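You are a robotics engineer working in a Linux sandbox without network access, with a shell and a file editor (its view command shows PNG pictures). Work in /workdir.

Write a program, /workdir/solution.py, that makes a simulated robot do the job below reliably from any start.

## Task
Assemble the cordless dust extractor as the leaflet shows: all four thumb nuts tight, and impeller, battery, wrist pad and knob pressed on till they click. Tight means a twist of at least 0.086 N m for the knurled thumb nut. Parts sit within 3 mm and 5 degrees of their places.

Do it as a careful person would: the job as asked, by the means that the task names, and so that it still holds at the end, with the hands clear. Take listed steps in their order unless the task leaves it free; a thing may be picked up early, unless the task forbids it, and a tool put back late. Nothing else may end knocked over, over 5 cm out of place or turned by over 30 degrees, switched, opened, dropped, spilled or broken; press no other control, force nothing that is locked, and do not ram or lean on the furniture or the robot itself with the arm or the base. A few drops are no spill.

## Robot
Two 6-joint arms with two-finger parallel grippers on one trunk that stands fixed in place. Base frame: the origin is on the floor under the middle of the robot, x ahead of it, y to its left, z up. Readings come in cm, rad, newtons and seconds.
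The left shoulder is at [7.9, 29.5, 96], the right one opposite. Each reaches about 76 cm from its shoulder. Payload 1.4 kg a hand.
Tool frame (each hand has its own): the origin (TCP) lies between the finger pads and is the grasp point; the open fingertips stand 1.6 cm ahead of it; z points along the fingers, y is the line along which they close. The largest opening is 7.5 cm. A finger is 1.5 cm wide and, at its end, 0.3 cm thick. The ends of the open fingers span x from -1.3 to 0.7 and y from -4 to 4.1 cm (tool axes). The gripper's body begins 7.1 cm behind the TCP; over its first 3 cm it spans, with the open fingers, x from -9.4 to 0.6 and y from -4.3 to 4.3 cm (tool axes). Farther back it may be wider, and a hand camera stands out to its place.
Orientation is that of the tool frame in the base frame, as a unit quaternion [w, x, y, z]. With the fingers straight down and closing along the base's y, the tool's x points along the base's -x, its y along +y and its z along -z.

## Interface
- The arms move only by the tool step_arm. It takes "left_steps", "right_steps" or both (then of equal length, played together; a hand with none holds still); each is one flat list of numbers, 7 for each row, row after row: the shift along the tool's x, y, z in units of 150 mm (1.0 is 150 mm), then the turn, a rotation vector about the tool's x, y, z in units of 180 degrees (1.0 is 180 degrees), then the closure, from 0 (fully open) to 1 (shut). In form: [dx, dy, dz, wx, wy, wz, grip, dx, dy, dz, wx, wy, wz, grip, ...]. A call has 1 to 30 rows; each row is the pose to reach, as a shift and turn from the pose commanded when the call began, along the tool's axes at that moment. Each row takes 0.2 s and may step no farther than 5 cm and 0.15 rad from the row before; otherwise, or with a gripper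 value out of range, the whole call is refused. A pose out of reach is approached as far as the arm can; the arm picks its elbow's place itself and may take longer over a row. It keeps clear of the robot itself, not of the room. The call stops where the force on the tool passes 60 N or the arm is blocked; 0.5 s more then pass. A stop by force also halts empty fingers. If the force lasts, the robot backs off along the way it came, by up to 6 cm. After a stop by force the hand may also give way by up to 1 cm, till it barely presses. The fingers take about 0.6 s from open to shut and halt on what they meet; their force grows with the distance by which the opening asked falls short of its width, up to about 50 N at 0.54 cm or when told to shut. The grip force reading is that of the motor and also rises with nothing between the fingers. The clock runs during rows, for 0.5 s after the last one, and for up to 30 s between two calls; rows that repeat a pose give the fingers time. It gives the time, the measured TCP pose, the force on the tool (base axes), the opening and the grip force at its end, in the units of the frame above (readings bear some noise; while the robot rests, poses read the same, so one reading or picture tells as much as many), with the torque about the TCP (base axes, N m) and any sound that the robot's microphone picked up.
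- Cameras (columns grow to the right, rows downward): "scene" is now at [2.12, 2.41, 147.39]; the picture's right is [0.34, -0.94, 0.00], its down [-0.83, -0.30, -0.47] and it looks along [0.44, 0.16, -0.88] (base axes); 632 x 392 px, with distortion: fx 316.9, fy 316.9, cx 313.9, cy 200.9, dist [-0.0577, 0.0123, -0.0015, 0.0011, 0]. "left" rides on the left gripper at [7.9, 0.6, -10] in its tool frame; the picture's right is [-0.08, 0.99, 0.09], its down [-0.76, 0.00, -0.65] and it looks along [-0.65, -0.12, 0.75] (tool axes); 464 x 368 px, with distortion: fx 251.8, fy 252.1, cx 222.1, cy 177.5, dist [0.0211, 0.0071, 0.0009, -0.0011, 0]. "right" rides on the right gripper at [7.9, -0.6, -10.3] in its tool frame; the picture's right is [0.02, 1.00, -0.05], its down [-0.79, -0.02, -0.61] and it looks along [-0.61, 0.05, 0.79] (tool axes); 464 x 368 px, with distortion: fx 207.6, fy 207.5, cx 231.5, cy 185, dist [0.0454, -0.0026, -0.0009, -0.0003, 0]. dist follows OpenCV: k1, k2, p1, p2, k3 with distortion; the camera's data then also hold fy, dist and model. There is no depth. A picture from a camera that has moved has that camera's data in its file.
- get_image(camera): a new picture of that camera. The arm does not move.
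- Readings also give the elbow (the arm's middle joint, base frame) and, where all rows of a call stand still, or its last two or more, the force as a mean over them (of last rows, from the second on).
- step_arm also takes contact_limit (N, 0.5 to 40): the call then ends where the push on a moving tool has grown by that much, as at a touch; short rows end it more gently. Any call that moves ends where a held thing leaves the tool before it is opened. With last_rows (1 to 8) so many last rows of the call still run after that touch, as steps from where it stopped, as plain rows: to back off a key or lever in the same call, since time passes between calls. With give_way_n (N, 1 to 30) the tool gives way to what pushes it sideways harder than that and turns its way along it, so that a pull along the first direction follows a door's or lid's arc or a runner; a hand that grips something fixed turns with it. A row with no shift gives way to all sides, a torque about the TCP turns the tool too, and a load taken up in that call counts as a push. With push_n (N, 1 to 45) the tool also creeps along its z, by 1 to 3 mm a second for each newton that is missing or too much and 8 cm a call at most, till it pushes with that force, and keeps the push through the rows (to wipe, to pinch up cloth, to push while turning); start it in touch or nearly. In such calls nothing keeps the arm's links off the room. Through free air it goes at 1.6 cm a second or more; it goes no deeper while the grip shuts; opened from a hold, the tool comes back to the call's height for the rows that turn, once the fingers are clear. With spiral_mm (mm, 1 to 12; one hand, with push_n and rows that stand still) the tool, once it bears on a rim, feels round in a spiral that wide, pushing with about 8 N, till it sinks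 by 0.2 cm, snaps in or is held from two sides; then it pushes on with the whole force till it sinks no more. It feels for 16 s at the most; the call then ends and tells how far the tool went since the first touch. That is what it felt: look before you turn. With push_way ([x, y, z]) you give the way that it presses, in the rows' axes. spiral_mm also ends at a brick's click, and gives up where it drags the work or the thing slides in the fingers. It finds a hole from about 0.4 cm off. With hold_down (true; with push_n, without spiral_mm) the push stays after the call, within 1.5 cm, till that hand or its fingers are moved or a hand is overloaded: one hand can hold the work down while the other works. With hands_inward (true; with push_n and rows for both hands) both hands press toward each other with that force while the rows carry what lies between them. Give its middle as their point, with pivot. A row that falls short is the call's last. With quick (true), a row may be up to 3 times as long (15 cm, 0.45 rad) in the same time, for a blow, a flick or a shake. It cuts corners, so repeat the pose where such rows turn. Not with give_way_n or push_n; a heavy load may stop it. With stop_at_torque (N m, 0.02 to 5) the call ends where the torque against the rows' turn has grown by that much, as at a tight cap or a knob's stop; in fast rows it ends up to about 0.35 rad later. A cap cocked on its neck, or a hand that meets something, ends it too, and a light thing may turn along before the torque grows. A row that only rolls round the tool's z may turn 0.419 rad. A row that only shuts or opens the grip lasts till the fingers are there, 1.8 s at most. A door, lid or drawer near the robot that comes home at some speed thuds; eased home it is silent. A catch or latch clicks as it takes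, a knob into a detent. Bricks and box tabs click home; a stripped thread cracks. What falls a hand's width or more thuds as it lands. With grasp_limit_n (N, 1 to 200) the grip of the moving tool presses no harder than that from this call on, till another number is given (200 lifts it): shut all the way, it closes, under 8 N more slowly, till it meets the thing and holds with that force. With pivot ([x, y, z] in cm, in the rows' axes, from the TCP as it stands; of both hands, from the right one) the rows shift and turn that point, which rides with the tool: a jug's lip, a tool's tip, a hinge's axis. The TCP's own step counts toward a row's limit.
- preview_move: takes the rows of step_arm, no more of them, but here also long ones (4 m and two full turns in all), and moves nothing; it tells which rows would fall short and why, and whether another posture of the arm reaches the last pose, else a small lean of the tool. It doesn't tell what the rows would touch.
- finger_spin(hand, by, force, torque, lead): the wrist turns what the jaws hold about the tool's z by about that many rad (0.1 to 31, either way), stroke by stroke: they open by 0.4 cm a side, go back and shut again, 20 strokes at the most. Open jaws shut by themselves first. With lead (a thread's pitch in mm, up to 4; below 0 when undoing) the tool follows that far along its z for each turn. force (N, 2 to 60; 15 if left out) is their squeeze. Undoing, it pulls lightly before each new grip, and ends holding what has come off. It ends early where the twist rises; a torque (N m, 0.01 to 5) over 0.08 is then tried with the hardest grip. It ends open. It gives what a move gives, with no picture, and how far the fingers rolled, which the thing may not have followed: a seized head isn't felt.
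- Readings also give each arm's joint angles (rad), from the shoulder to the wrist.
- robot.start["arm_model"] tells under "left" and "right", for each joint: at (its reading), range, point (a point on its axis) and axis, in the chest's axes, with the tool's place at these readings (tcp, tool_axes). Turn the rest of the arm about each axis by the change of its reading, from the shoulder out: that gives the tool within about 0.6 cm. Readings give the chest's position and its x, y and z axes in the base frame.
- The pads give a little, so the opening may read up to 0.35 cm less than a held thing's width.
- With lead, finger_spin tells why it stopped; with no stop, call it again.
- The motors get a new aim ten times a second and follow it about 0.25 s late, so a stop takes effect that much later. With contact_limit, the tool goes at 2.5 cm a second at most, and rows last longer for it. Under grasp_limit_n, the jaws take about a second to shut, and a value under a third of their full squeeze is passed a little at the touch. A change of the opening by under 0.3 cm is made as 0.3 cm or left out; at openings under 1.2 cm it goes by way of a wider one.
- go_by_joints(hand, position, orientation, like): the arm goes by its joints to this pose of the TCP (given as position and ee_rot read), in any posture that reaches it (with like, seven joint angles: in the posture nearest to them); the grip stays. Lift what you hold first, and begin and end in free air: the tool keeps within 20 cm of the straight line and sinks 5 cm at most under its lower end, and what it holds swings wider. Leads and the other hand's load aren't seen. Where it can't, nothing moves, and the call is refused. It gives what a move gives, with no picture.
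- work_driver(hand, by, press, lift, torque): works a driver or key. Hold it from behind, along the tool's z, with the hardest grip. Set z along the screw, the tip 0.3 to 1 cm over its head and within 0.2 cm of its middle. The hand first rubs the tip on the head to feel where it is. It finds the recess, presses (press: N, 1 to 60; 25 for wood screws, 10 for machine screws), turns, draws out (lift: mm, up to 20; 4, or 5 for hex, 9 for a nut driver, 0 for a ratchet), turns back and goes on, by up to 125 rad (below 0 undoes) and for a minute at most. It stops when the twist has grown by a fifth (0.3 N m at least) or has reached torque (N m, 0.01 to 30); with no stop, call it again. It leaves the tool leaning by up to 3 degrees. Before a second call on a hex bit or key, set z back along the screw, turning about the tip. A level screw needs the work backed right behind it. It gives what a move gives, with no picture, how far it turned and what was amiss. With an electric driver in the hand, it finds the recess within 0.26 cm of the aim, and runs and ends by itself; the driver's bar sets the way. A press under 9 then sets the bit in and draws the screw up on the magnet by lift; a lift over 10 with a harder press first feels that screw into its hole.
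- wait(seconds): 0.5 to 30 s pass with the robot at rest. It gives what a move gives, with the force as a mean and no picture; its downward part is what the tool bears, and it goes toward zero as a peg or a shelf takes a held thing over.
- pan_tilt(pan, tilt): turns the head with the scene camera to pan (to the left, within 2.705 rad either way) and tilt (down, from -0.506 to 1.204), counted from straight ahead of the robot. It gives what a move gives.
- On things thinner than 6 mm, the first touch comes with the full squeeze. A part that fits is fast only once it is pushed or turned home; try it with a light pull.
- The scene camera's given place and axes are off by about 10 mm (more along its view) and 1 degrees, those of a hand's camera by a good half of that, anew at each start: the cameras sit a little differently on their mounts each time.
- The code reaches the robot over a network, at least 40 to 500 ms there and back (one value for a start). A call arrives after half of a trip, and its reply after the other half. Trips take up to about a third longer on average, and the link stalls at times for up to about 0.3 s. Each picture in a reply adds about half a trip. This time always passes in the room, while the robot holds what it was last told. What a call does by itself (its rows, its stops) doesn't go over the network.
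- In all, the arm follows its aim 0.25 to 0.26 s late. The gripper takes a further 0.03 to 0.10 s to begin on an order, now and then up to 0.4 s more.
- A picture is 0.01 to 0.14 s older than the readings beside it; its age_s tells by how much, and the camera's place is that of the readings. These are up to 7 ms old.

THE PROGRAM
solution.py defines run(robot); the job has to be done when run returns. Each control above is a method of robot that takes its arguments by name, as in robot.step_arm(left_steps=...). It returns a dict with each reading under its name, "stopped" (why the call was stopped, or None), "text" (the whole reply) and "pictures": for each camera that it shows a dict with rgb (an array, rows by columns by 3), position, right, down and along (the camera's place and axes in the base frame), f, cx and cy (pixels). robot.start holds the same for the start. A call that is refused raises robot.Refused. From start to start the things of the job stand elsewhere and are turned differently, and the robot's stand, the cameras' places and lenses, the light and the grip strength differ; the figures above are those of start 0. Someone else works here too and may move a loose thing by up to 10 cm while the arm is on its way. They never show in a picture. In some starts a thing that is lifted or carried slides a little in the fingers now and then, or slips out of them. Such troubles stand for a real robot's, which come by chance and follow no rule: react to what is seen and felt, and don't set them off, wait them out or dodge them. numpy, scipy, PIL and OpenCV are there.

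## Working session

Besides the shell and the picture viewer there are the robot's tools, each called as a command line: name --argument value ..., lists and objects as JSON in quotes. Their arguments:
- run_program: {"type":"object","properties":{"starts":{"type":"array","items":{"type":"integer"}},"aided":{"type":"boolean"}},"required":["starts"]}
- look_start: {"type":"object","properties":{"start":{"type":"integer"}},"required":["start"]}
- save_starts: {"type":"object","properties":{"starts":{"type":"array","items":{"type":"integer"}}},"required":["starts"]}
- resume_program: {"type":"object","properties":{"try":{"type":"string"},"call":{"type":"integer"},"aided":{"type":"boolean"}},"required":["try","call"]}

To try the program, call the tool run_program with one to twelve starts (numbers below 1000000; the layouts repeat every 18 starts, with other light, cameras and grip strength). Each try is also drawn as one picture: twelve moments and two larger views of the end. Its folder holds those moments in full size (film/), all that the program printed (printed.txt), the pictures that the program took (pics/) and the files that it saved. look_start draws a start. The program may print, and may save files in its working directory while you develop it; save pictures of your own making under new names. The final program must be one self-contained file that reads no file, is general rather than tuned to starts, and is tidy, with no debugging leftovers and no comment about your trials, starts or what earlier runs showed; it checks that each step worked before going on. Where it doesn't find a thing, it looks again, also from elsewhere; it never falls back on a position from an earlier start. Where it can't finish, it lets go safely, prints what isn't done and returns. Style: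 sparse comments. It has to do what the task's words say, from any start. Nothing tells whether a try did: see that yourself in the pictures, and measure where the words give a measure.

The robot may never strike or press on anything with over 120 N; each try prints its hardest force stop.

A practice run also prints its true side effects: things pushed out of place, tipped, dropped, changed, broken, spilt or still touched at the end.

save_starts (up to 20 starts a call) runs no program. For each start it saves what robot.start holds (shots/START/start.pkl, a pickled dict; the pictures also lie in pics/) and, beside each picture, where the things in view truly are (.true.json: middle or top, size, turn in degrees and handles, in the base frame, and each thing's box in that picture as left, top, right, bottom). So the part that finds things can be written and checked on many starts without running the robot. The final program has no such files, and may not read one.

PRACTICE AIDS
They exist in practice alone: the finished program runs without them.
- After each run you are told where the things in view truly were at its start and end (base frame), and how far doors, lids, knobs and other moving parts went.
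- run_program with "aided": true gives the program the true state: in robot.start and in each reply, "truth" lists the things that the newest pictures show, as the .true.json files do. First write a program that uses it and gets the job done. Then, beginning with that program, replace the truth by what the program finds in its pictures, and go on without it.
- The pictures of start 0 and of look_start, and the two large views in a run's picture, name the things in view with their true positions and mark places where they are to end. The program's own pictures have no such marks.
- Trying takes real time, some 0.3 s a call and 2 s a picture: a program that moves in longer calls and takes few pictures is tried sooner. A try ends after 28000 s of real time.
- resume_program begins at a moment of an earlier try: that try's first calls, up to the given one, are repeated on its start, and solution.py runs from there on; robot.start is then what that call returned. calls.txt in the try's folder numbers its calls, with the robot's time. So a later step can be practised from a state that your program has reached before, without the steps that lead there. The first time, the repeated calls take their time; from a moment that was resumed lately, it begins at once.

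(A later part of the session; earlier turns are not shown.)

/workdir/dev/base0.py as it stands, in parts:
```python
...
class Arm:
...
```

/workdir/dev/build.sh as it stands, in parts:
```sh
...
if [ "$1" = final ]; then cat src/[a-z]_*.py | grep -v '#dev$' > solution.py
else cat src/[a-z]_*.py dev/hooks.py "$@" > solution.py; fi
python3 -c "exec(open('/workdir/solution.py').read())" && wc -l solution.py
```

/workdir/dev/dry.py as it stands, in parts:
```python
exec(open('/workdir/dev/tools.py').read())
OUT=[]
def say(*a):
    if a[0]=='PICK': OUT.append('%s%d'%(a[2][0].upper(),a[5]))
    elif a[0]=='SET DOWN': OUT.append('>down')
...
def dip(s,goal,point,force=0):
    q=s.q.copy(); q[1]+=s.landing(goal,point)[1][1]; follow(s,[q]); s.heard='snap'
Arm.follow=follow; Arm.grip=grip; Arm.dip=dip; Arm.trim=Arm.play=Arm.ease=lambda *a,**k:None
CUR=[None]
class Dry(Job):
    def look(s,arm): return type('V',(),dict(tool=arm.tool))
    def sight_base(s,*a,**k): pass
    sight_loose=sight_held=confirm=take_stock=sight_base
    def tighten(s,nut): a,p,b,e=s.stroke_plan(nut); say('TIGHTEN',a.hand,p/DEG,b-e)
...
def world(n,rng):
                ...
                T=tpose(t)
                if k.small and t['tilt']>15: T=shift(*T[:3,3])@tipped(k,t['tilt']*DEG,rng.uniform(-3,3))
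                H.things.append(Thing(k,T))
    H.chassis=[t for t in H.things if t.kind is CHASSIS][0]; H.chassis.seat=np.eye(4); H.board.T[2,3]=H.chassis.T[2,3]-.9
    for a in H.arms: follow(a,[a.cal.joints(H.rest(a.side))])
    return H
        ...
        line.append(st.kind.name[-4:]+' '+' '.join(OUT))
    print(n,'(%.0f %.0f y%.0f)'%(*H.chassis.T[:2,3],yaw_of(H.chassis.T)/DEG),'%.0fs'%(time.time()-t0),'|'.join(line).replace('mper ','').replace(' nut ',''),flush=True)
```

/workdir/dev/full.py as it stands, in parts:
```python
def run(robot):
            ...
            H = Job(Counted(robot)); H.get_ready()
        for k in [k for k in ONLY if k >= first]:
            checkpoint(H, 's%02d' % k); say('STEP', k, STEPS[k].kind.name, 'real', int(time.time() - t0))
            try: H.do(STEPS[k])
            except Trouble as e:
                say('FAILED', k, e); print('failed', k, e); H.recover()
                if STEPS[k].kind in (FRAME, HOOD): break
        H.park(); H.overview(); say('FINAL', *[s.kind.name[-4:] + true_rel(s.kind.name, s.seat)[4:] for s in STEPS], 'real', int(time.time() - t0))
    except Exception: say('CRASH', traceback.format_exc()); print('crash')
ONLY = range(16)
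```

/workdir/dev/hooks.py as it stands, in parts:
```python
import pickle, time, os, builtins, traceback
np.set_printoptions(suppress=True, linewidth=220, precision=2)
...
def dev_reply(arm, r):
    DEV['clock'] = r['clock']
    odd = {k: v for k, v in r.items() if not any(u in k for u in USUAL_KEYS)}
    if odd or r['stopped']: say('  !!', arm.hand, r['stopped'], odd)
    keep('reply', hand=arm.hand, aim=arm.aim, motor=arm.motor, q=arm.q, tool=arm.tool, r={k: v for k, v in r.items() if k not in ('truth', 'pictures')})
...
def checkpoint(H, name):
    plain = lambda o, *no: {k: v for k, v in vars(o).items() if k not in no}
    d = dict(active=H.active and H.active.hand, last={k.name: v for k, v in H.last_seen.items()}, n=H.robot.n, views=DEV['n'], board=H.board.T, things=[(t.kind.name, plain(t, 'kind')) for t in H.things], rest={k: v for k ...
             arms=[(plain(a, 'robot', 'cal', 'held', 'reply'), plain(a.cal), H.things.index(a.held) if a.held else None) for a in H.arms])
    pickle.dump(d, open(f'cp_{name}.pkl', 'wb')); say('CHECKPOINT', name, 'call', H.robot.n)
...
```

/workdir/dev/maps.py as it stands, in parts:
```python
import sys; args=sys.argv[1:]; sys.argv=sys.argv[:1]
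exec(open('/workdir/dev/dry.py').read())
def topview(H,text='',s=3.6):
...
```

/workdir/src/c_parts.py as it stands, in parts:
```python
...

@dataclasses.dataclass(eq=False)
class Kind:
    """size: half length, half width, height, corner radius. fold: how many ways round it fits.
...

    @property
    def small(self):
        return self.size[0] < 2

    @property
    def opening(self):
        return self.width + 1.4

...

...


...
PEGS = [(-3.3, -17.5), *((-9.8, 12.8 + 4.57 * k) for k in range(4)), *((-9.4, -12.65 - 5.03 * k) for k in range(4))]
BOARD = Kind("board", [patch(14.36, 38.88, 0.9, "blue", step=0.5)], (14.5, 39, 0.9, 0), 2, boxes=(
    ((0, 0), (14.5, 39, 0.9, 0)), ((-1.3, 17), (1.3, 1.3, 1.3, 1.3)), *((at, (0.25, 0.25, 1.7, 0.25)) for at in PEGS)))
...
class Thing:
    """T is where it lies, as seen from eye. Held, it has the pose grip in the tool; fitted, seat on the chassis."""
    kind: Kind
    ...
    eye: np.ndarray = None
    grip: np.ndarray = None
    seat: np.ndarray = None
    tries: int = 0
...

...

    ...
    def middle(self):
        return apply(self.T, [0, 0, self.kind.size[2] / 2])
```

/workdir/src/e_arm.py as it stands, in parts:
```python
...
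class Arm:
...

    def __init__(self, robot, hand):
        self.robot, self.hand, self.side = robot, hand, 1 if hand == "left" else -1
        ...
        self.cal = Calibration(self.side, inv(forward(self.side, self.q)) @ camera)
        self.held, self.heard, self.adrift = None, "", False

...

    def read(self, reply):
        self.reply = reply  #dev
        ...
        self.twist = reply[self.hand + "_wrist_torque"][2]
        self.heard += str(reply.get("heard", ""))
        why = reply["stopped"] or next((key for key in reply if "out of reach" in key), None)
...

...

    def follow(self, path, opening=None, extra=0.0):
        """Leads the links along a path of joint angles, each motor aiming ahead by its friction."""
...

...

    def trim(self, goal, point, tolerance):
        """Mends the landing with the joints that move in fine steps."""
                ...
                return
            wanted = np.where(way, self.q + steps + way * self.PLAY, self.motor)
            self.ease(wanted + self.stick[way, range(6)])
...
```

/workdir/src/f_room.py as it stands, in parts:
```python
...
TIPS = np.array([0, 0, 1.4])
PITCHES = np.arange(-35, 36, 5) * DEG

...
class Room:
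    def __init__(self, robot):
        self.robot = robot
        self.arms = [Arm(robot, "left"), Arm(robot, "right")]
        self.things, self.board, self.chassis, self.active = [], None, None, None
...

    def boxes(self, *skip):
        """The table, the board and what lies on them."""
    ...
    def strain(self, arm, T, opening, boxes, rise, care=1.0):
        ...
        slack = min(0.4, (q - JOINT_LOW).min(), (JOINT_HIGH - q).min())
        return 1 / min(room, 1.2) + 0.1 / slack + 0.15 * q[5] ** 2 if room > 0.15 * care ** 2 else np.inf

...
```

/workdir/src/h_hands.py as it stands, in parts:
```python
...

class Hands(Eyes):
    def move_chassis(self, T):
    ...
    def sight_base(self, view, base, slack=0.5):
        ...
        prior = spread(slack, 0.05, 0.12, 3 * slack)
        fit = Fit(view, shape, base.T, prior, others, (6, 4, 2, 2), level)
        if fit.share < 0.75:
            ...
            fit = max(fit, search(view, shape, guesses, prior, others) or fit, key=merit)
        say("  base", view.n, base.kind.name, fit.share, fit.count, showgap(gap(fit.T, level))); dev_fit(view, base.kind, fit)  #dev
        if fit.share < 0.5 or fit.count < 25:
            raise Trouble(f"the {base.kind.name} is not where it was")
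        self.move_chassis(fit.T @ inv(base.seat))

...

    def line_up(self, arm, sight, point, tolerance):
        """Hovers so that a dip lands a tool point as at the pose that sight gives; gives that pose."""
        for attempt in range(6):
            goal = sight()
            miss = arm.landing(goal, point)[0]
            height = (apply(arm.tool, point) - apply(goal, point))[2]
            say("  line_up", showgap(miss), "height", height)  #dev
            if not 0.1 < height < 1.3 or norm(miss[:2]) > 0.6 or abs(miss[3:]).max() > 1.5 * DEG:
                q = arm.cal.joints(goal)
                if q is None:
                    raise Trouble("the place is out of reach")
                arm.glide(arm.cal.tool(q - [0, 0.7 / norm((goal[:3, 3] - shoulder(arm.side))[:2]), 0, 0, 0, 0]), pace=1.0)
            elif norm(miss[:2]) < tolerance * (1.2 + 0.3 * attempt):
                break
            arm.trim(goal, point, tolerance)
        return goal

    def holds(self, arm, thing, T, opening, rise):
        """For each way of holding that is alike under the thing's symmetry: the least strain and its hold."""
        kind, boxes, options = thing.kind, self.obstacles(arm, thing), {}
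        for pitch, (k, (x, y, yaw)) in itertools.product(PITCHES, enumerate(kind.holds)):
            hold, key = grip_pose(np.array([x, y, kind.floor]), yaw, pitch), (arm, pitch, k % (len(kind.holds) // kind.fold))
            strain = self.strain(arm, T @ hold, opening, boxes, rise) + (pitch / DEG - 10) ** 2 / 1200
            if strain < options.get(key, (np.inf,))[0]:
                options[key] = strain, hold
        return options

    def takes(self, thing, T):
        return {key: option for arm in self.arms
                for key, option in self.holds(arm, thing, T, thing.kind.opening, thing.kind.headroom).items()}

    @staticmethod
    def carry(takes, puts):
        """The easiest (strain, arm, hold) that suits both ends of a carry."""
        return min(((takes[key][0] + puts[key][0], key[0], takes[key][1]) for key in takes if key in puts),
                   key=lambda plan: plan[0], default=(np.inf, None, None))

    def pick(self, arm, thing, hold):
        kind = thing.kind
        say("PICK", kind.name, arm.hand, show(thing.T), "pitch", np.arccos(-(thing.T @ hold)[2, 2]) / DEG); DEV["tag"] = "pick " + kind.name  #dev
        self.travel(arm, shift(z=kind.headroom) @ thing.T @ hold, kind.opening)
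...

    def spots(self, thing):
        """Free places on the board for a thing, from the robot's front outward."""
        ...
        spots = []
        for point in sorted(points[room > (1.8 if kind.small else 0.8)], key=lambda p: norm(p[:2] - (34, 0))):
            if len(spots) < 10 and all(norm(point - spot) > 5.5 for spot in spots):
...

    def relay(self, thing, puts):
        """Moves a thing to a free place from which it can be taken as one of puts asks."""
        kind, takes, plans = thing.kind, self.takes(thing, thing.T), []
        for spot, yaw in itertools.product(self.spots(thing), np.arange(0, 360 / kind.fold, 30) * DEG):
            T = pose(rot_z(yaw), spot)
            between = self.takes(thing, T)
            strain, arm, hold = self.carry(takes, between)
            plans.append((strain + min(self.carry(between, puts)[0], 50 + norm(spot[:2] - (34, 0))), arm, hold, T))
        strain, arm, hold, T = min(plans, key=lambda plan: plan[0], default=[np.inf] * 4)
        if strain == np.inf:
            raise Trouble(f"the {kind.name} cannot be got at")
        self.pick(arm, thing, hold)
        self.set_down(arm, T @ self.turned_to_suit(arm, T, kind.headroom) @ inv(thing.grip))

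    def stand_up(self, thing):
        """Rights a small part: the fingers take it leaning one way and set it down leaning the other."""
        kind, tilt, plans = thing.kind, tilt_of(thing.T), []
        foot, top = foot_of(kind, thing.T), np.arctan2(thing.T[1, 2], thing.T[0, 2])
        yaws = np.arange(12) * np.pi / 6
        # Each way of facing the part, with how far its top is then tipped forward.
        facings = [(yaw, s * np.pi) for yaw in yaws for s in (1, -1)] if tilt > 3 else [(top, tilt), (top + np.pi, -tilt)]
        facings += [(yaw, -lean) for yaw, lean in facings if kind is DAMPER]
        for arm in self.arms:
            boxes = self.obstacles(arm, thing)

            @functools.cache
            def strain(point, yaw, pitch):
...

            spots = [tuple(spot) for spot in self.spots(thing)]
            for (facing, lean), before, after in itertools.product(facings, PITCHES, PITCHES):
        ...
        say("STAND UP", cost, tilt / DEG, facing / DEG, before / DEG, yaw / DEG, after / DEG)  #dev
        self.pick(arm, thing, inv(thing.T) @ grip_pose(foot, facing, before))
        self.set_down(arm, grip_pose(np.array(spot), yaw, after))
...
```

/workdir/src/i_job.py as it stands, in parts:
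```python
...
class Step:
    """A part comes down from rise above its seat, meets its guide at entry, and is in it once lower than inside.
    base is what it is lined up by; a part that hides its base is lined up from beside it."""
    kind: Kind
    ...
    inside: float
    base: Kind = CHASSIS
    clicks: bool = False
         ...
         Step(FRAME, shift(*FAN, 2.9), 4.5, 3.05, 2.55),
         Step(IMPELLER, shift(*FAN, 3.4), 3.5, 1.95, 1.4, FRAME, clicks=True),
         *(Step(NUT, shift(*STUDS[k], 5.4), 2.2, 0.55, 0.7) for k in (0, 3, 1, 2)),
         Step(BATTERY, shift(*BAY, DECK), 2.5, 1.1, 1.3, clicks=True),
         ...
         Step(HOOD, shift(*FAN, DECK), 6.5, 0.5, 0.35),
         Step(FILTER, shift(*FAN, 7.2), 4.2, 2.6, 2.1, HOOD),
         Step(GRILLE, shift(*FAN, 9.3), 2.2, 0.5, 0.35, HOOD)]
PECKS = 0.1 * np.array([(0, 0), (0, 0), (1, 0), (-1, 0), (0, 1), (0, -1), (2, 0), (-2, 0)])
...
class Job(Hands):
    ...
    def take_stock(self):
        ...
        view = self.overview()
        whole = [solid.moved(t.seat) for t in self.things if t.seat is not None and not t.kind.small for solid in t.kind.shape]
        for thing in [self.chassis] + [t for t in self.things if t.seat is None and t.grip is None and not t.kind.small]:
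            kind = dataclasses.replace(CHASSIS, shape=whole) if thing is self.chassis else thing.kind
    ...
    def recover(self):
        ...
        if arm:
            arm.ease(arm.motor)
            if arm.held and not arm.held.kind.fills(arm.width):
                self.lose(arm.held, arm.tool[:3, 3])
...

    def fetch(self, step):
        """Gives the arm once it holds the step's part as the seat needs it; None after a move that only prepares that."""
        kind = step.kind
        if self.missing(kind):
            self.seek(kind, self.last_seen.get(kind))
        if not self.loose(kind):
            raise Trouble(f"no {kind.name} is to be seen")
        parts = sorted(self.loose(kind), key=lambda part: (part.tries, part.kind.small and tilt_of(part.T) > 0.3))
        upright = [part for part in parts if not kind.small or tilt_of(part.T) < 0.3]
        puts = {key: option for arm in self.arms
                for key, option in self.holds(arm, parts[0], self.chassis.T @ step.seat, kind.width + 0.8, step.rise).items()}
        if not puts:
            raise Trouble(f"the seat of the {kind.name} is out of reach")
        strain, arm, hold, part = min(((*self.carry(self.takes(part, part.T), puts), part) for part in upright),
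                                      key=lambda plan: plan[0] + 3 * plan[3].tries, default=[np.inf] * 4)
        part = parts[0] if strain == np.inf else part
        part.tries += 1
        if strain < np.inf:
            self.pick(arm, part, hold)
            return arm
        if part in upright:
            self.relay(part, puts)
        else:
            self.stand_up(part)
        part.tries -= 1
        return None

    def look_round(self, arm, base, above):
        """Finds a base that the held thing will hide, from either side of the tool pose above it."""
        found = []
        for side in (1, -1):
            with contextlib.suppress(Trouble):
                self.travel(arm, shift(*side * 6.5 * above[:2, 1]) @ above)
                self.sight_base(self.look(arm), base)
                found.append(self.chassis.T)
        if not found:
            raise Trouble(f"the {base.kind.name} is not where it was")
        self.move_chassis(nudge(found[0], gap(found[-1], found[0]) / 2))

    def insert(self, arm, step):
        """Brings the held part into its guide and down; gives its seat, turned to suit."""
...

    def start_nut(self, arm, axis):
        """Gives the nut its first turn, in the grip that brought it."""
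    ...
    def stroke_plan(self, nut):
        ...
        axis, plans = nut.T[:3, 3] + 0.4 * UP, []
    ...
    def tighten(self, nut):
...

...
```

```bash
cd /workdir && cat dev/sub.py && cat > /tmp/ed1.py <<'E'
exec(open('/workdir/dev/sub.py').read())
import re
def between(f,a,b,new):
    p='/workdir/'+f; s=open(p).read(); i=s.index(a); j=s.index(b,i) if b else len(s); open(p,'w').write(s[:i]+new+s[j:])
def rep(f,a,b,n=1):
    p='/workdir/'+f; s=open(p).read(); assert s.count(a)>=1 and (n==0 or s.count(a)==n),(f,a,s.count(a)); open(p,'w').write(s.replace(a,b))
E
sed -n '3,$p' /tmp/ed1.py > dev/ed.py; cat > /tmp/e.py <<'E'
exec(open('/workdir/dev/ed.py').read())
between('src/c_parts.py','@dataclasses.dataclass(eq=False)\nclass Kind','PEGS =','''@dataclasses.dataclass(frozen=True)
class Hold:
    """The fingers come down with slack to spare, their tips at (x, y) and facing yaw, and close across width."""
    width: float
    x: float = 0.0
    y: float = 0.0
    yaw: float = 0.0
    slack: float = 1.4
    cost: float = 0.0

    @property
    def opening(self):
        return self.width + self.slack

    @property
    def letting_go(self):
        return self.width + min(self.slack, 0.8)


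@dataclasses.dataclass(eq=False)
class Kind:
    """size: half length, half width, height, corner radius. fold: how many ways round it fits.
    floor: how high the fingertips hold it. give: how much narrower it may read in the grip."""
    name: str
    shape: list
    size: tuple
    holds: tuple = ()
    fold: int = 24
    floor: float = 0.0
    squeeze: float = 30.0
    give: float = 0.35
    boxes: tuple = ()
    count: int = 1

    @property
    def small(self):
        return self.size[0] < 2

    @property
    def headroom(self):
        return self.size[2] - self.floor + 1.5

    @property
    def turns(self):
        return [spin(2 * np.pi * k / self.fold) for k in range(self.fold)]


def round_holds(width):
    return Hold(width), Hold(width, slack=0.7, cost=1), Hold(width, -0.4, slack=0.8, cost=2)


def hub_holds(width):
    return tuple(Hold(width, yaw=k * 15 * DEG) for k in range(6))


CHASSIS = Kind("chassis", chassis_shape(), (6.7, 9.2, 6, 0.8), fold=1, boxes=(
    ((0, 0), (6.7, 9.2, DECK, 0.8)), (FAN, (5.45, 5.45, PLATE, 0)), (SHAFT, (0.4, 0.4, SHAFT_TOP, 0.4)),
    *(((BAY[0] + x, BAY[1]), (0.15, 2.2, 2.5, 0)) for x in (-3.65, 3.65)), *((at, (0.2, 0.2, STUD_TOP, 0.2)) for at in STUDS)))
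STUD = Kind("stud", [], (0.2, 0.2, STUD_TOP, 0.2), (Hold(0.4, slack=2),), floor=3.8, squeeze=25)
DAMPER = Kind("damper", [turned([(0.6, 0.03), (0.7, 0.13), (0.7, 0.9), (0.6, 1)], "orange"), spot(0.23, 0.97, "dark", n=32)],
              (0.7, 0.7, 1, 0.7), round_holds(1.4), squeeze=13, give=0.8, count=4)
NUT = Kind("thumb nut", nut_shape(), (0.88, 0.88, 1.3, 0.88), round_holds(1.75), squeeze=20, count=4)
KNOB = Kind("knob", [turned([(1.09, 0), (1.08, 1.36), (0.96, 1.48)], "dark"), spot(0.76, 1.48, "light", n=32)],
            (1.1, 1.1, 1.5, 1.1), round_holds(2.15))
FRAME = Kind("fan frame", frame_shape(), (4, 4, 2.5, 0.5), hub_holds(2.36), 4, floor=0.45, squeeze=40)
IMPELLER = Kind("impeller", impeller_shape(), (3.6, 3.6, 3.2, 3.6), (Hold(2.0),), floor=2.1, squeeze=45,
                boxes=(((0, 0), (3.6, 3.6, 1.7, 3.6)), ((0, 0), (1.3, 1.3, 3.2, 1.3))))
BATTERY = Kind("battery", battery_shape(), (3.45, 1.85, 1.9, 0.5),
               (Hold(3.7), Hold(3.7, slack=0.7, cost=1), Hold(6.85, yaw=np.pi / 2, slack=0.65, cost=2)), 2, floor=0.6)
PAD = Kind("wrist pad", pad_shape(), (4.15, 2.55, 3.5, 0.4), (Hold(5.1), Hold(5.1, slack=0.7, cost=1)), 2, floor=0.9)
HOOD = Kind("hood", hood_shape(), (5.8, 5.8, 8.4, 0.5),
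            tuple(Hold(0.3, x, y) for x in (0, -2.5) for y in (5.65, -5.65)), 4, floor=6.7, squeeze=45,
            boxes=tuple((at, (*half, 8.4, 0)) for half, at in four_sides(5.65, 5.8, 0.15)))
FILTER = Kind("filter", filter_shape(), (5.4, 5.4, 2.2, 0.3), (Hold(0.8, yaw=np.pi / 2), Hold(4.0, slack=1, cost=2)), 2, floor=1.1,
              boxes=(((0, 0), (5.4, 5.4, 0.9, 0.3)), ((0, 0), (0.4, 2, 2.2, 0))))
GRILLE = Kind("grille", grille_shape(), (5.8, 5.8, 2.1, 0.5), hub_holds(2.3), 4, floor=0.9,
              boxes=(((0, 0), (5.8, 5.8, 0.75, 0.5)), ((0, 0), (1.2, 1.2, 2.1, 1.2))))
''')
rep('src/c_parts.py','(14.5, 39, 0.9, 0), 2, boxes','(14.5, 39, 0.9, 0), fold=2, boxes')
rep('src/c_parts.py','Held, it has the pose grip in the tool; fitted, seat on the chassis."""','Held by hold, it has the pose grip in the tool; fitted, seat on the chassis."""')
rep('src/c_parts.py','    grip: np.ndarray = None\n','    hold: Hold = None\n    grip: np.ndarray = None\n')
rep('src/c_parts.py','''self.kind.size[2] / 2])
''','''self.kind.size[2] / 2])

    def fills(self, width):
        return max(self.hold.width - self.kind.give, 0.08) < width < self.hold.width + 0.3
''')

f='src/e_arm.py'
rep(f,'def __init__(self, robot, hand):','def __init__(self, robot, hand, sounds):')
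rep(f,'self.held, self.heard, self.adrift = None, "", False','self.held, self.sounds, self.adrift, self.twist = None, sounds, False, 0.0')
between(f,'    @property\n    def clicked','    def read','')
rep(f,'self.heard += str(reply.get("heard", ""))','self.sounds.append(str(reply.get("heard", "")))')
rep(f,'''    def follow(self''','''    def relax(self):
        """Lets a push die away."""
        self.play(np.linspace(self.aim, self.motor, 3 + int(abs(self.aim - self.motor).max() / 0.015))[1:])

    def follow(self''')
between(f,'    def trim(','            wanted =','''    def height(self, goal, point):
        return (apply(self.tool, point) - apply(goal, point))[2]

    def raised(self, q, height):
        """Joint angles q with the shoulder alone lifting the tool by height."""
        return q - np.eye(6)[1] * height / norm((forward(self.side, q)[:3, 3] - shoulder(self.side))[:2])

    def undip(self, height):
        self.follow(self.sweep(self.q, self.raised(self.q, height), 1.0))

    def trim(self, goal, point, tolerance):
        """Mends the landing with the joints that move in fine steps."""
        for attempt in range(6):
            miss, steps = self.landing(goal, point)
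            say("   trim", showgap(miss), steps * 1e3)  #dev
            way = (np.sign(steps) * (abs(steps) > [0.0012, 9, 9, tolerance / 30, tolerance / 25, 0.007])).astype(int)
            near = norm(miss[:2]) < tolerance * (1 + 0.15 * attempt) and abs(miss[5]) < 0.009
            if near or not way.any() or self.height(goal, point) < 0.2:
                return
''')

f='src/f_room.py'
rep(f,'np.arange(-35, 36, 5)','np.arange(-35, 41, 5)')
rep(f,'''        self.robot = robot
        self.arms = [Arm(robot, "left"), Arm(robot, "right")]''','''        self.robot, self.sounds = robot, []
        self.arms = [Arm(robot, hand, self.sounds) for hand in ("left", "right")]''')
rep(f,'''    def boxes(self''','''    @property
    def clicked(self):
        heard = "".join(self.sounds)
        return max(heard.rfind("snap"), heard.rfind("click")) > heard.rfind("pop")

    def boxes(self''')
rep(f,'''        return 1 / min(room, 1.2) + 0.1 / slack + 0.15 * q[5] ** 2 if room > 0.15 * care ** 2 else np.inf''',
'''        stretch = 0.25 / (q[2] - 0.3) ** 2
        return 1 / min(room, 1.2) + 0.1 / slack + stretch + 0.15 * q[5] ** 2 if room > 0.12 * care ** 2 else np.inf''')

f='src/h_hands.py'
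between(f,'    def sight_base','        fit = Fit(view, shape, base.T','''    def assembly(self, kinds):
        """The fitted things of these kinds, and their shape on the chassis."""
        group = [t for t in self.things if t.seat is not None and t.kind in kinds]
        return group, [solid.moved(t.seat) for t in group for solid in t.kind.shape]

    def sight_base(self, view, kinds=FIRM, slack=0.5):
        """Finds where the chassis stands, by the fitted things of these kinds."""
        level = pose(rot_z(yaw_of(self.chassis.T)), (*self.chassis.T[:2, 3], self.level))
        group, shape = self.assembly(kinds)
        others, prior = self.in_the_way(view, self.chassis.middle, *group), spread(slack, 0.05, 0.12, 3 * slack)
''')
rep(f,'fit = Fit(view, shape, base.T, prior','fit = Fit(view, shape, self.chassis.T, prior')
rep(f,'view.n, base.kind.name, fit.share, fit.count, showgap(gap(fit.T, level))); dev_fit(view, base.kind, fit)','view.n, fit.share, fit.count, showgap(gap(fit.T, level))); dev_fit(view, CHASSIS, fit)')
rep(f,'f"the {base.kind.name} is not where it was")\n        self.move_chassis(fit.T @ inv(base.seat))','f"the {kinds[0].name} is not where it was")\n        self.move_chassis(fit.T)')
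rep(f,'class Hands(Eyes):','FIRM = CHASSIS, PAD, KNOB, HOOD\n\n\nclass Hands(Eyes):')
between(f,'    def line_up','    def spots','''    def line_up(self, arm, sight, point, tolerance):
        """Hovers so that a dip lands a tool point as at the pose that sight gives; gives that pose."""
        for attempt in range(9):
            goal = sight()
            miss, height = arm.landing(goal, point)[0], arm.height(goal, point)
            say("  line_up", showgap(miss), "height", height, "elbow", arm.q[2])  #dev
            if height < 0.25:
                arm.undip(1.7 - height)
            elif height < 1.4 and norm(miss[:2]) < tolerance * (1.3 + 0.25 * attempt) and abs(miss[3:]).max() < 1.5 * DEG:
                return goal
            if height > 2 or norm(miss[:2]) > 0.6 or abs(miss[3:]).max() > 1.5 * DEG:
                q = arm.cal.joints(goal)
                if q is None:
                    raise Trouble("the place is out of reach")
                arm.glide(arm.cal.tool(arm.raised(q, 1.4)), pace=1.0)
            if arm.height(goal, point) > 1.2:
                arm.dip(shift(z=0.8) @ goal, point)
            arm.trim(goal, point, tolerance)
        raise Trouble("the hand does not come to rest over its aim")

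    def holds(self, thing, T, rise=None, *skip):
        """The least strain and its tool pose on a thing at T, by (arm, pitch, hold): to take it, or to put it there from rise."""
        kind, options = thing.kind, {}
        for arm in self.arms:
            boxes = self.obstacles(arm, thing, *skip)
            for pitch, hold, turn in itertools.product(PITCHES, kind.holds, kind.turns):
                tool = turn @ grip_pose(np.array([hold.x, hold.y, kind.floor]), hold.yaw, pitch)
                strain = self.strain(arm, T @ tool, hold.letting_go if rise else hold.opening, boxes, rise or kind.headroom)
                strain += hold.cost + (pitch / DEG - 10) ** 2 / 1200
                if strain < options.get((arm, pitch, hold), (np.inf,))[0]:
                    options[arm, pitch, hold] = strain, tool
        return options

    @staticmethod
    def carry(takes, puts):
        """The easiest (strain, arm, hold, tool pose) that suits both ends of a carry."""
        return min(((takes[key][0] + puts[key][0], key[0], key[2], takes[key][1]) for key in takes if key in puts),
                   key=lambda plan: plan[0], default=(np.inf, None, None, None))

    def grasp(self, arm, thing, hold, tool, sight):
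        """Shuts the fingers on a thing whose pose sight mends from a view; tool is their pose on it."""
        kind, thing.hold = thing.kind, hold
        say("PICK", kind.name, arm.hand, show(thing.T), "pitch", np.arccos(-(thing.T @ tool)[2, 2]) / DEG, hold.cost); DEV["tag"] = "pick " + kind.name  #dev
        self.travel(arm, shift(z=kind.headroom) @ thing.T @ tool, hold.opening)

        def aim():
            sight(self.look(arm))
            q = arm.cal.joints(thing.T @ tool)
            if q is None or self.clearance(arm, q, hold.opening, self.obstacles(arm, thing), True) < -0.1:
                raise Trouble(f"the {kind.name} needs another hold")
            return thing.T @ tool

        goal = self.line_up(arm, aim, TIPS, 0.05 + 0.03 * hold.slack)
        arm.dip(goal, TIPS, 0 if kind.floor else 3)
        say("  dipped", showgap(gap(arm.tool, goal)))  #dev
        landed = arm.tool
        if not kind.floor:
            thing.T = slide_to(thing.T, thing.T[2, 3] + landed[2, 3] - goal[2, 3], (landed @ arm.cal.mount)[:3, 3])
        arm.grip(0, kind.squeeze)
        say("  gripped", arm.width, arm.reply[arm.hand + "_grasp_force"], showgap(gap(arm.tool, landed)))  #dev
        if not thing.fills(arm.width):
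            raise Trouble(f"the fingers missed the {kind.name}")
        thing.grip = inv(landed) @ thing.T
        thing.grip[1, 3] -= (thing.grip @ tool)[1, 3]

    def pick(self, arm, thing, hold, tool):
        self.grasp(arm, thing, hold, tool, lambda view: self.sight_loose(view, thing))
        arm.held = thing
        arm.rise(thing.kind.headroom)

    @staticmethod
    def release(arm, rise):
        thing = arm.held
        thing.T = arm.tool @ thing.grip
        arm.grip(thing.hold.letting_go)
        arm.held = thing.grip = None
        arm.rise(rise)

    def turned_to_suit(self, arm, T, rise):
        """Of the poses that are alike to T for the held thing, the turn that is easiest on the arm."""
        thing, boxes = arm.held, self.obstacles(arm)
        strains = [self.strain(arm, T @ turn @ inv(thing.grip), thing.hold.letting_go, boxes, rise, 0.4) for turn in thing.kind.turns]
        if min(strains) == np.inf:
            raise Trouble(f"the {thing.kind.name} cannot be put there as it is held")
        return thing.kind.turns[np.argmin(strains)]

    def set_down(self, arm, goal):
        """Lands the tool at goal and lets go."""
        rise = arm.held.kind.headroom
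        say("SET DOWN", arm.held.kind.name, show(goal @ arm.held.grip)); DEV["tag"] = "set down"  #dev
        self.travel(arm, shift(z=rise) @ goal)
        arm.glide(shift(z=0.8) @ goal, pace=1.0)
        arm.dip(goal, TIPS, 3)
        self.release(arm, rise)

''')
between(f,'    def relay','    def stand_up','''    def relay(self, thing, puts):
        """Moves a thing to a free place, if it can be to one from which it can be taken as one of puts asks."""
        kind, takes, plans = thing.kind, self.holds(thing, thing.T), []
        for spot, yaw in itertools.product(self.spots(thing) if takes else (), np.arange(0, 360 / kind.fold, 30) * DEG):
            T = pose(rot_z(yaw), spot)
            between = self.holds(thing, T)
            strain, *plan = self.carry(takes, between)
            otherwise = 50 + norm(spot[:2] - HANDY) if norm(spot - thing.middle) > 8 else np.inf
            plans.append((strain + min(self.carry(between, puts)[0], otherwise), *plan, T))
        strain, arm, hold, tool, T = min(plans, key=lambda plan: plan[0], default=[np.inf] * 5)
        if strain == np.inf:
            raise Trouble(f"the {kind.name} cannot be got at")
        self.pick(arm, thing, hold, tool)
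        self.set_down(arm, T @ self.turned_to_suit(arm, T, kind.headroom) @ inv(thing.grip))

    def hindrance(self, thing):
        """The loose neighbour that keeps the fingers from a thing, if there is one."""
        near = [t for t in self.things if t is not thing and t.seat is None and norm(t.middle - thing.middle) < 18]
        if self.holds(thing, thing.T):
            return None
        return next((t for t in near if self.holds(thing, thing.T, None, t) and self.holds(t, t.T)), None)

''')
rep(f,'norm(p[:2] - (34, 0))','norm(p[:2] - HANDY)')
rep(f,'FIRM = CHASSIS','HANDY = np.array([34, 0])\nFIRM = CHASSIS')
between(f,'        for arm in self.arms:\n            boxes = self.obstacles(arm, thing)\n\n            @functools','            spots = [tuple','''        hold = kind.holds[1]
        for arm in self.arms:
            boxes = self.obstacles(arm, thing)

            @functools.cache
            def strain(point, yaw, pitch):
                return self.strain(arm, grip_pose(np.array(point), yaw, pitch), hold.opening, boxes, kind.headroom)

''')
rep(f,'self.pick(arm, thing, inv(thing.T) @ grip_pose(foot','self.pick(arm, thing, hold, inv(thing.T) @ grip_pose(foot')
open('/workdir/'+f,'a').write('''
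    def pulls(self):
        """Each short, free pull of the chassis by a stud: the stud, the way, and where the chassis should then stand."""
        rim = oblong(*CHASSIS.size[:2], 0.5, corner=CHASSIS.size[3])
        rim = np.vstack([rim, lattice((-6.7, 6.7, 2), (-8, 8, 17), (0.5, 0.5, 1)), lattice((-5, 5, 11), (-9.2, 9.2, 2), (0.5, 0.5, 1))])
        boxes = packed(self.boxes(*(t for t in self.things if t.seat is not None))[2:])
        needed = np.minimum(box_distances(boxes, apply(self.chassis.T, rim)).min(1) - 0.4, np.where(boxes[1][:, 0] > 0.3, 2, 0.5))
        for at, bearing in itertools.product(STUDS, np.arange(-45, 46, 15) * DEG):
            T, way = flat(self.chassis.T), rot_z(bearing) @ [-1, 0, 0]
            for length in range(1, 6):
                stud = apply(T, (*at, 0))
                lever = stud - T[:3, 3]
                T = shift(*stud + way) @ spin(np.cross(lever, way)[2] / (80 + lever @ lever)) @ shift(*-stud) @ T
                overhang = (abs(apply(inv(self.board.T) @ T, rim)[:, :2]) - BOARD.size[:2]).max()
                if overhang > 0.5 or (box_distances(boxes, apply(T, rim)).min(1) < needed).any():
                    break
                yield at, way * length, T

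    def draw_near(self):
        """Slides the chassis toward the robot as far as that helps and the way is free."""
        def burden(T):
            return max(T[0, 3], 42) + 25 * wrap(yaw_of(T) - np.pi / 2, np.pi) ** 2

        def sight(view):
            self.sight_base(view, slack=1.5)
            stud.T = self.chassis.T @ shift(*at)

        for _ in range(4):
            at, way, T = min(self.pulls(), key=lambda pull: burden(pull[2]), default=(None, None, self.chassis.T))
            if burden(T) > burden(self.chassis.T) - 2:
                return
            stud = Thing(STUD, self.chassis.T @ shift(*at))
            _, arm, hold, tool = self.carry(self.holds(stud, stud.T), self.holds(stud, shift(*way) @ stud.T, None, self.chassis))
            if arm is None:
                return
            self.grasp(arm, stud, hold, tool, sight)
            before = arm.tool
            arm.glide(shift(*way) @ before, pace=0.5)
            self.move_chassis(shift(*(gap(arm.tool, before)[:3] - way)[:2]) @ T)
            arm.grip(hold.opening)
            arm.rise(STUD.headroom)
            sight(self.look(arm))
            say("DRAG", at, way, show(self.chassis.T), showgap(gap(self.chassis.T, T)))  #dev
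''')

f='src/i_job.py'
rep(f,'    base is what it is lined up by; a part that hides its base is lined up from beside it."""','    It is lined up by the fitted things of the kinds in base."""')
rep(f,'base: Kind = CHASSIS','base: tuple = FIRM')
rep(f,'1.4, FRAME, clicks','1.4, (FRAME,), clicks')
rep(f,'Step(NUT, shift(*STUDS[k], 5.4), 2.2, 0.55, 0.7)','Step(NUT, shift(*STUDS[k], 5.8), 2.0, 0.15, 0.3)')
rep(f,'shift(*FAN, 7.2), 4.2, 2.6, 2.1, HOOD)','shift(*FAN, 7.4), 4.2, 2.4, 1.9)')
rep(f,'0.5, 0.35, HOOD)]','0.5, 0.35)]')
rep(f,'''        whole = [solid.moved(t.seat) for t in self.things if t.seat is not None and not t.kind.small for solid in t.kind.shape]
''','''        whole = self.assembly((*FIRM, FRAME, IMPELLER))[1]
''')
rep(f,'''            arm.ease(arm.motor)
            if arm.held and not arm.held.kind.fills(arm.width):''','''            arm.relax()
            if arm.held and not arm.held.fills(arm.width):''')
between(f,'    def fetch','    def start_nut','''    def fetch(self, step):
        """Gives the arm once it holds the step's part as the seat needs it; None after a move that only prepares that."""
        kind = step.kind
        if self.missing(kind):
            self.seek(kind, self.last_seen.get(kind))
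        if not self.loose(kind):
            raise Trouble(f"no {kind.name} is to be seen")
        strays = [part for part in self.loose(kind) if (abs(apply(inv(self.chassis.T), part.middle)[:2]) < CHASSIS.size[:2]).all()]
        parts = sorted(strays or self.loose(kind), key=lambda part: (part.tries, part.kind.small and tilt_of(part.T) > 0.3))
        upright = [part for part in parts if not kind.small or tilt_of(part.T) < 0.3]
        puts = self.holds(parts[0], self.chassis.T @ step.seat, step.rise)
        if not puts:
            raise Trouble(f"the seat of the {kind.name} is out of reach")
        strain, arm, hold, tool, part = min(((*self.carry(self.holds(part, part.T), puts), part) for part in upright),
                                            key=lambda plan: plan[0] + 3 * plan[4].tries, default=[np.inf] * 5)
        say("plan", strain, min(p[0] for p in puts.values()))  #dev
        part = parts[0] if strain == np.inf else part
        part.tries += 1
        if strain < np.inf:
            self.pick(arm, part, hold, tool)
            return arm
        neighbour = self.hindrance(part) if part in upright else None
        if neighbour:
            self.relay(neighbour, {})
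        elif part in upright:
            self.relay(part, puts)
        else:
            self.stand_up(part)
        part.tries -= 1
        return None

    def insert(self, arm, step):
        """Brings the held part into its guide and down; gives its seat, turned to suit."""
        part = arm.held
        seat = step.seat @ self.turned_to_suit(arm, self.chassis.T @ step.seat, step.rise)
        self.travel(arm, shift(z=step.rise) @ self.chassis.T @ seat @ inv(part.grip))

        def sight(offset):
            view = self.look(arm)
            self.sight_held(view, part)
            self.sight_base(view, step.base)
            across = unit(view.tool[:2, 1])
            aside = offset[0] * across[::-1] * [1, -1] + offset[1] * across
            return shift(*aside, step.entry) @ self.chassis.T @ seat @ inv(part.grip)

        for offset in PECKS:
            goal = self.line_up(arm, functools.partial(sight, offset), part.grip[:3, 3], 0.05)
            point, home = part.grip[:3, 3], shift(z=-step.entry) @ goal
            arm.dip(goal, point, 2)
            if step.entry < 1:
                arm.dip(shift(z=-0.2) @ goal, point, 3)
            else:
                arm.lower(shift(z=-1) @ goal, point)
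            say("PECK", offset, "height", arm.height(home, point), showgap(gap(arm.tool @ part.grip, home @ part.grip)), dev_where(self, arm, seat))  #dev
            if arm.height(home, point) < step.inside or self.clicked and step.clicks:
                if step.entry > 1.2:
                    arm.lower(home, point)
                return seat
            arm.undip(1.7)
        raise Trouble(f"the {part.kind.name} does not go into its place")

    def press(self, arm, point, forces, lowest):
        """Bears down ever harder till something clicks or the tool point sinks too far."""
        aim = arm.aim
        for force in forces:
            if self.clicked or apply(arm.tool, point)[2] < lowest - 0.02 * force:
                break
            arm.ease(aim + arm.bearing(-force * UP, point))
            say("  press", force, apply(arm.tool, point)[2] - lowest, arm.reply[arm.hand + "_wrist_force"])  #dev
        arm.relax()

    def press_with_tips(self, part):
        takes = self.holds(part, part.T)
        _, arm, _, tool = self.carry(takes, takes)
        if arm is None:
            raise Trouble(f"the {part.kind.name} cannot be got at")
        tool = shift(z=part.kind.size[2] - part.kind.floor) @ tool

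        def sight():
            self.sight_base(self.look(arm))
            return shift(z=1) @ part.T @ tool

        self.travel(arm, shift(z=3) @ part.T @ tool, 0.7 if part.kind.small else 0.3)
        self.line_up(arm, sight, TIPS, 0.1)
        arm.lower(part.T @ tool, TIPS)
        self.press(arm, TIPS, range(10, 50, 7), apply(part.T @ tool, TIPS)[2] - 0.6)
        arm.rise(3.5)
        if not self.clicked:
            raise Trouble(f"the {part.kind.name} did not click")

    def seen_in_seat(self, part, view):
        kind = part.kind
        prior = spread(0.5, 0.02, 0.3, 0.1) if kind.small else spread(0.5, 0.05, 2, 4)
        with contextlib.suppress(Trouble):
            self.sight_base(view)
        fit = search(view, kind.shape, [part.T], prior, self.in_the_way(view, part.middle, part), 10, 2, (4, 3, 2))
        say("CONFIRM", view.n, kind.name, fit and (round(float(fit.share), 2), int(fit.count), round(float(off_line(part.middle, fit.eye, Thing(kind, fit.T).middle)), 2), round(float(norm(gap(fit.T, part.T)[3:5]) / DEG), 1)), true_rel(kind.name, part.seat)); dev_fit(view, kind, fit)  #dev
        return bool(fit and fit.share > 0.55 and fit.count > 25 and norm(gap(fit.T, part.T)[3:5]) < 3 * DEG
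                    and off_line(part.middle, fit.eye, Thing(kind, fit.T).middle) < 0.28)

    def sits(self, part, arm=None):
        """Checks by eye that a part sits in its seat, first with the arm that let go of it; else counts it as lost."""
        if arm and self.seen_in_seat(part, self.look(arm)) or any(self.seen_in_seat(part, view) for view in self.glance(part.middle)):
            return True
        self.lose(part, part.middle)
        return False

    def fit(self, arm, step):
        part = arm.held
        DEV["tag"] = "put " + part.kind.name  #dev
        seat = self.insert(arm, step)
        if step.clicks and not self.clicked:
            arm.play([arm.aim] * 3, 0, grasp_limit_n=200.0)
            self.press(arm, part.grip[:3, 3], range(6, 31, 6), (self.chassis.T @ seat)[2, 3] - 0.3)
        if part.kind is NUT:
            self.start_nut(arm, (self.chassis.T @ seat)[:3, 3])
        self.release(arm, max(step.entry + 1, part.kind.headroom))
        part.seat, part.T = seat, self.chassis.T @ seat
        return part

    def place(self, step):
        """Gives the step's part once it is in its seat. One that was lost over its seat may be in it already."""
        part = next((t for t in self.things if t.kind is step.kind and t.seat is not None
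                     and norm(gap(t.seat, step.seat)[:2]) < 1), None)
        if not part and norm((self.last_seen.get(step.kind, np.inf) - (self.chassis.T @ step.seat)[:3, 3])[:2]) < 7:
            if self.missing(step.kind):
                self.things.append(Thing(step.kind, self.chassis.T @ step.seat, seat=step.seat))
                part = self.things[-1] if self.sits(self.things[-1]) else None
        if not part:
            arm = next(filter(None, (self.fetch(step) for _ in range(5))), None)
            if arm is None:
                raise Trouble(f"the {step.kind.name} cannot be brought to its place")
            part = self.fit(arm, step)
        try:
            if step.clicks and not self.clicked:
                self.press_with_tips(part)
        finally:
            seated = self.sits(part, self.active)
        if not seated:
            raise Trouble(f"the {step.kind.name} does not sit in its place")
        return part

''')
rep(f,'nut.T[:3, 3] + 0.4 * UP','nut.T[:3, 3]',2)
rep(f,'if not NUT.fills(arm.width):','if not nut.fills(arm.width):')
rep(f,'''        arm, pitch, begin, end = self.stroke_plan(nut)
''','''        arm, pitch, begin, end = self.stroke_plan(nut)
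        nut.hold = NUT.holds[0]
''')
rep(f,'''>= 2:
                    return
''','''>= 2:
                    nut.seat, nut.T = nut.seat @ shift(z=-0.4), nut.T @ shift(z=-0.4)
                    arm.rise(2.5)
                    return
''')
between(f,'    def do(',None,'''    def persist(self, action, *args):
        """Tries an action again after each trouble, up to a limit."""
        for attempt in itertools.count():
            try:
                if attempt:
                    self.recover()
                return action(*args)
            except (Trouble, self.robot.Refused):
                say("TROUBLE", sys.exc_info()[1])  #dev
                if attempt >= DEV.get("patience", 6): raise  #dev
                if attempt == 6:
                    raise

    def do(self, step):
        self.sounds.clear()
        if step.kind in (DAMPER, FRAME):
            self.persist(self.draw_near)
        part = self.persist(self.place, step)
        if step.kind is NUT:
            self.persist(self.tighten, part)
''')
rep('dev/hooks.py','import pickle,','import sys, pickle,')
rep('dev/hooks.py',"'robot', 'cal', 'held', 'reply')","'robot', 'cal', 'held', 'reply', 'sounds')")
rep('dev/hooks.py',"plain(t, 'kind')","plain(t, 'kind', 'hold')")
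rep('dev/hooks.py',"    DEV['clock'] = r['clock']\n","    DEV['clock'] = r['clock']\n    if time.time() > DEV.get('deadline', 1e99): raise SystemError('dev deadline')\n")
between('dev/full.py','        for k in [k for','ONLY = range',"""        for k in [k for k in ONLY if k >= first]:
            checkpoint(H, 's%02d' % k); say('STEP', k, STEPS[k].kind.name, 'real', int(time.time() - t0)); DEV['deadline'] = min(time.time() + 1200, t0 + LIMIT)
            try: H.do(STEPS[k])
            except Trouble as e: say('FAILED', k, e); print('failed', k, e); return
        H.park(); H.overview(); say('FINAL', *[s.kind.name[-4:] + true_rel(s.kind.name, s.seat)[4:] for s in STEPS], 'real', int(time.time() - t0))
    except Exception: say('CRASH', traceback.format_exc()); print('crash')
LIMIT = 5400
""")
f='dev/dry.py'
rep(f,"OUT.append('%s%d'%(a[2][0].upper(),a[5]))","OUT.append('%s%d%s'%(a[2][0].upper(),round(a[5]),'*'*int(a[6]))); CUR[0]=sys._getframe(1).f_locals['hold']\n    elif a[0]=='DRAG': OUT[-1]='drag(%.0f y%.0f)'%(float(a[3][1:6]),float(a[3].split('y')[1][:-1]))\n    elif a[0]=='PECK' and sys._getframe(1).f_locals['arm'].q[2]<.8: OUT.append('e%.2f'%sys._getframe(1).f_locals['arm'].q[2])\n    elif a[0]=='  dipped' and sys._getframe(1).f_locals['arm'].q[2]<.7: OUT.append('pe%.2f'%sys._getframe(1).f_locals['arm'].q[2])")
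rep(f,"s.heard='snap'","s.sounds.append('snap')")
rep(f,"    sight_loose=sight_held=confirm=take_stock=sight_base","    sight_loose=sight_held=take_stock=sight_base\n    def sits(s,*a): return True")
rep(f,"Arm.trim=Arm.play=Arm.ease=lambda *a,**k:None","Arm.play=Arm.ease=lambda *a,**k:None\ndef trim(s,goal,point,tol): d=s.landing(goal,point)[1]; d[1]=0; follow(s,[s.q+d])\nArm.trim=trim")
rep(f,"rng.uniform(-3,3))","yaw_of(B)+np.pi)")
rep(f,"    for a in H.arms: follow(","    for nm,T in load('/workdir/dev/extras.pkl').get(n,[]):\n        if nm=='knob' and not H.loose(KNOB): H.things.append(Thing(KNOB,H.board.T@T))\n    for a in H.arms: follow(")
rep(f,".replace('mper ','').replace(' nut ','')",".replace('mper ','').replace(' nut ','').replace('cannot be got at','NOGET').replace('the ','').replace('thumb','')")
E
python3 /tmp/e.py && dev/build.sh dev/full.py && cat > dev/dryall <<'E'
#!/bin/bash
cd /workdir; export OMP_NUM_THREADS=1 OPENBLAS_NUM_THREADS=1; echo ${@:-$(seq 0 16)} | tr ' ' '\n' | xargs -P2 -n1 python3 dev/dry.py 2>&1 | sort -n
E
chmod +x dev/dryall; time dev/dryall
```

```text
def sub(p,*pairs):
    import glob
    p=glob.glob('/workdir/'+p+'*')[0];s=open(p).read()
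    for a,b in pairs:
        assert a in s,a
        s=s.replace(a,b)
    open(p,'w').write(s)
2084 solution.py
Still running in the background as job /tmp/bash_jobs.1000/8f1cb4f00fac (pid 5484).
```

```bash
tail -n 17 /tmp/bash_jobs.1000/8f1cb4f00fac/stdout | sed 's/rame //; s/ller //; s/tery /B/; s/ pad /P/; s/knob /K/; s/hood /H/; s/lter /F/; s/ille /G/; s/:2.4//g'
```

```text
0 (46 7 y-93) 74s drag(46 y-93) L15|L25|R20|L25|L20|L15|R30 tL10|R30 tL25|L35 tL14|!!tipped NOGET|BL5|PR30|KR25|HL15|FR35|GR30
1 (43 -5 y92) 95s drag(48 y87) R15|R15|drag(43 y92) L20|L5|L20|L20|R15 tR10|R15 tR10|R10 tR10|R15 tR10|BL35|PR0 e0.78|KR15 e0.79|HL15|FR15|GR15
2 (50 -0 y-52) 63s drag(50 y-52) L15|L20|L25|R30|L25|L25|R25 tR20|R35 tR40:1.8|R40 pe0.69 tL20|R20 tR20|BR20|PR30|KR15|HL20|F!!filter NOGET|G!!grille NOGET
3 (57 -4 y79) 64s R25|L30|L35|R25|L30|R25|R25 tR40|R25 tR29|R15 tR14|R30 e0.76 tR40:1.8|B!!seat of battery is out of reach|P!!seat of wrist pad is out of reach|K-|HL25|FR30|GR30
4 (34 5 y89) 144s L0|L5|!!daNOGET|!!daNOGET|L5|L10|R15 tR10|L0 tL10|R20 tR10|R25 tR14|BL5|PR0|K!!knob NOGET|HL10|FR15|GR15
5 (42 -5 y95) 99s R15|R10|L15|L10|L20|L15|R15 tR10|R15 tR10|R20 tR10|R15** tR10|BL0 >down L29|PR0|K-|HL10|FR15|GR15
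6 (45 10 y87) 110s drag(45 y87) L15|L10|L15|L10|L15|L10|L15 tL10|L15 tL10|R15 tR14|R30 tL10|BL25|PL40 pe0.56|Kstandup(26) R15* >down standup(5) R40* >down L30|HL15|FR30|GR25
7 (48 -6 y95) 98s R20|drag(48 y95) L25|L25|R25|L30|L25|R15 tR14|R15 tR10|R10 tR10|R30 tR14|BL25** >down R30|P!!seat of wrist pad is out of reach|K-|HL20|FR15|GR20
8 (38 -15 y94) 99s R10|R15|L20|L15|R25|R15|R10 tR10|R10 tR10|R10 tR10|!!NOGET|BR20|PR25|KR10|HL20|FR15|GR10
9 (40 1 y-94) 80s L10|L15|R10|R25|L15|L15|R15 tR10|R10 tR14|!!tipped NOGET|-|BL10|PR10|KL15|HL15|FR15|GR15
10 (50 5 y-88) 63s drag(50 y-88) L20|L25|L25|L30|L30|L25|L30 tL14|R35 tR40:1.8|L35 tL35|R20 tR25|BL30|PR30|K-|HL20|FR40|GR35
11 (40 -1 y-83) 100s L10|L15|L15|L20|L15|R15|R15 tR10|R15 tR14|R20 tR20|R20** tR10|BL20|PR30|KL15|HL15|FR5|GR15
12 (40 6 y-91) 128s L10|L10|L35|R30*|L15|L15|L15 tL10|L15 tL14|R25 tL10|!!NOGET|BL35|PR30|KL35|HL10|FR20|GR20
13 (34 13 y-83) 94s L10|L20|L15|L20|L5|L10|L10 tL10|L10 tL10|L20 tL10|!!tipped NOGET|B!!battery NOGET|PR30|KR25|HL10|FL5|GR25
14 (41 3 y-90) 96s drag(45 y-87) L15|L20|drag(41 y-90) L15|L10 e0.69|L20|L15|R20 tR14|R20 tR14|R25 tL10|standup(24) L5* >down standup(6) L40* >down L15 tL10|BL20|PR30|K-|HL15|FR15|GR20
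15 (44 3 y-95) 85s drag(44 y-95) L15|L15|L25|L10** e0.60|L15|L15|L20 tL10|R20 tR20|R25 tL14|R25 tR10|BL5|PR30|K-|HL15|FR25|GR20
16 (56 -3 y88) 59s R25|R20|L30|L20|L30|R30|R30 tR35:2.2|R25 tR29|R20 tR14|!!tipped NOGET|B!!seat of battery is out of reach|P!!seat of wrist pad is out of reach|KL40**|HL25|FR30|GR30
```

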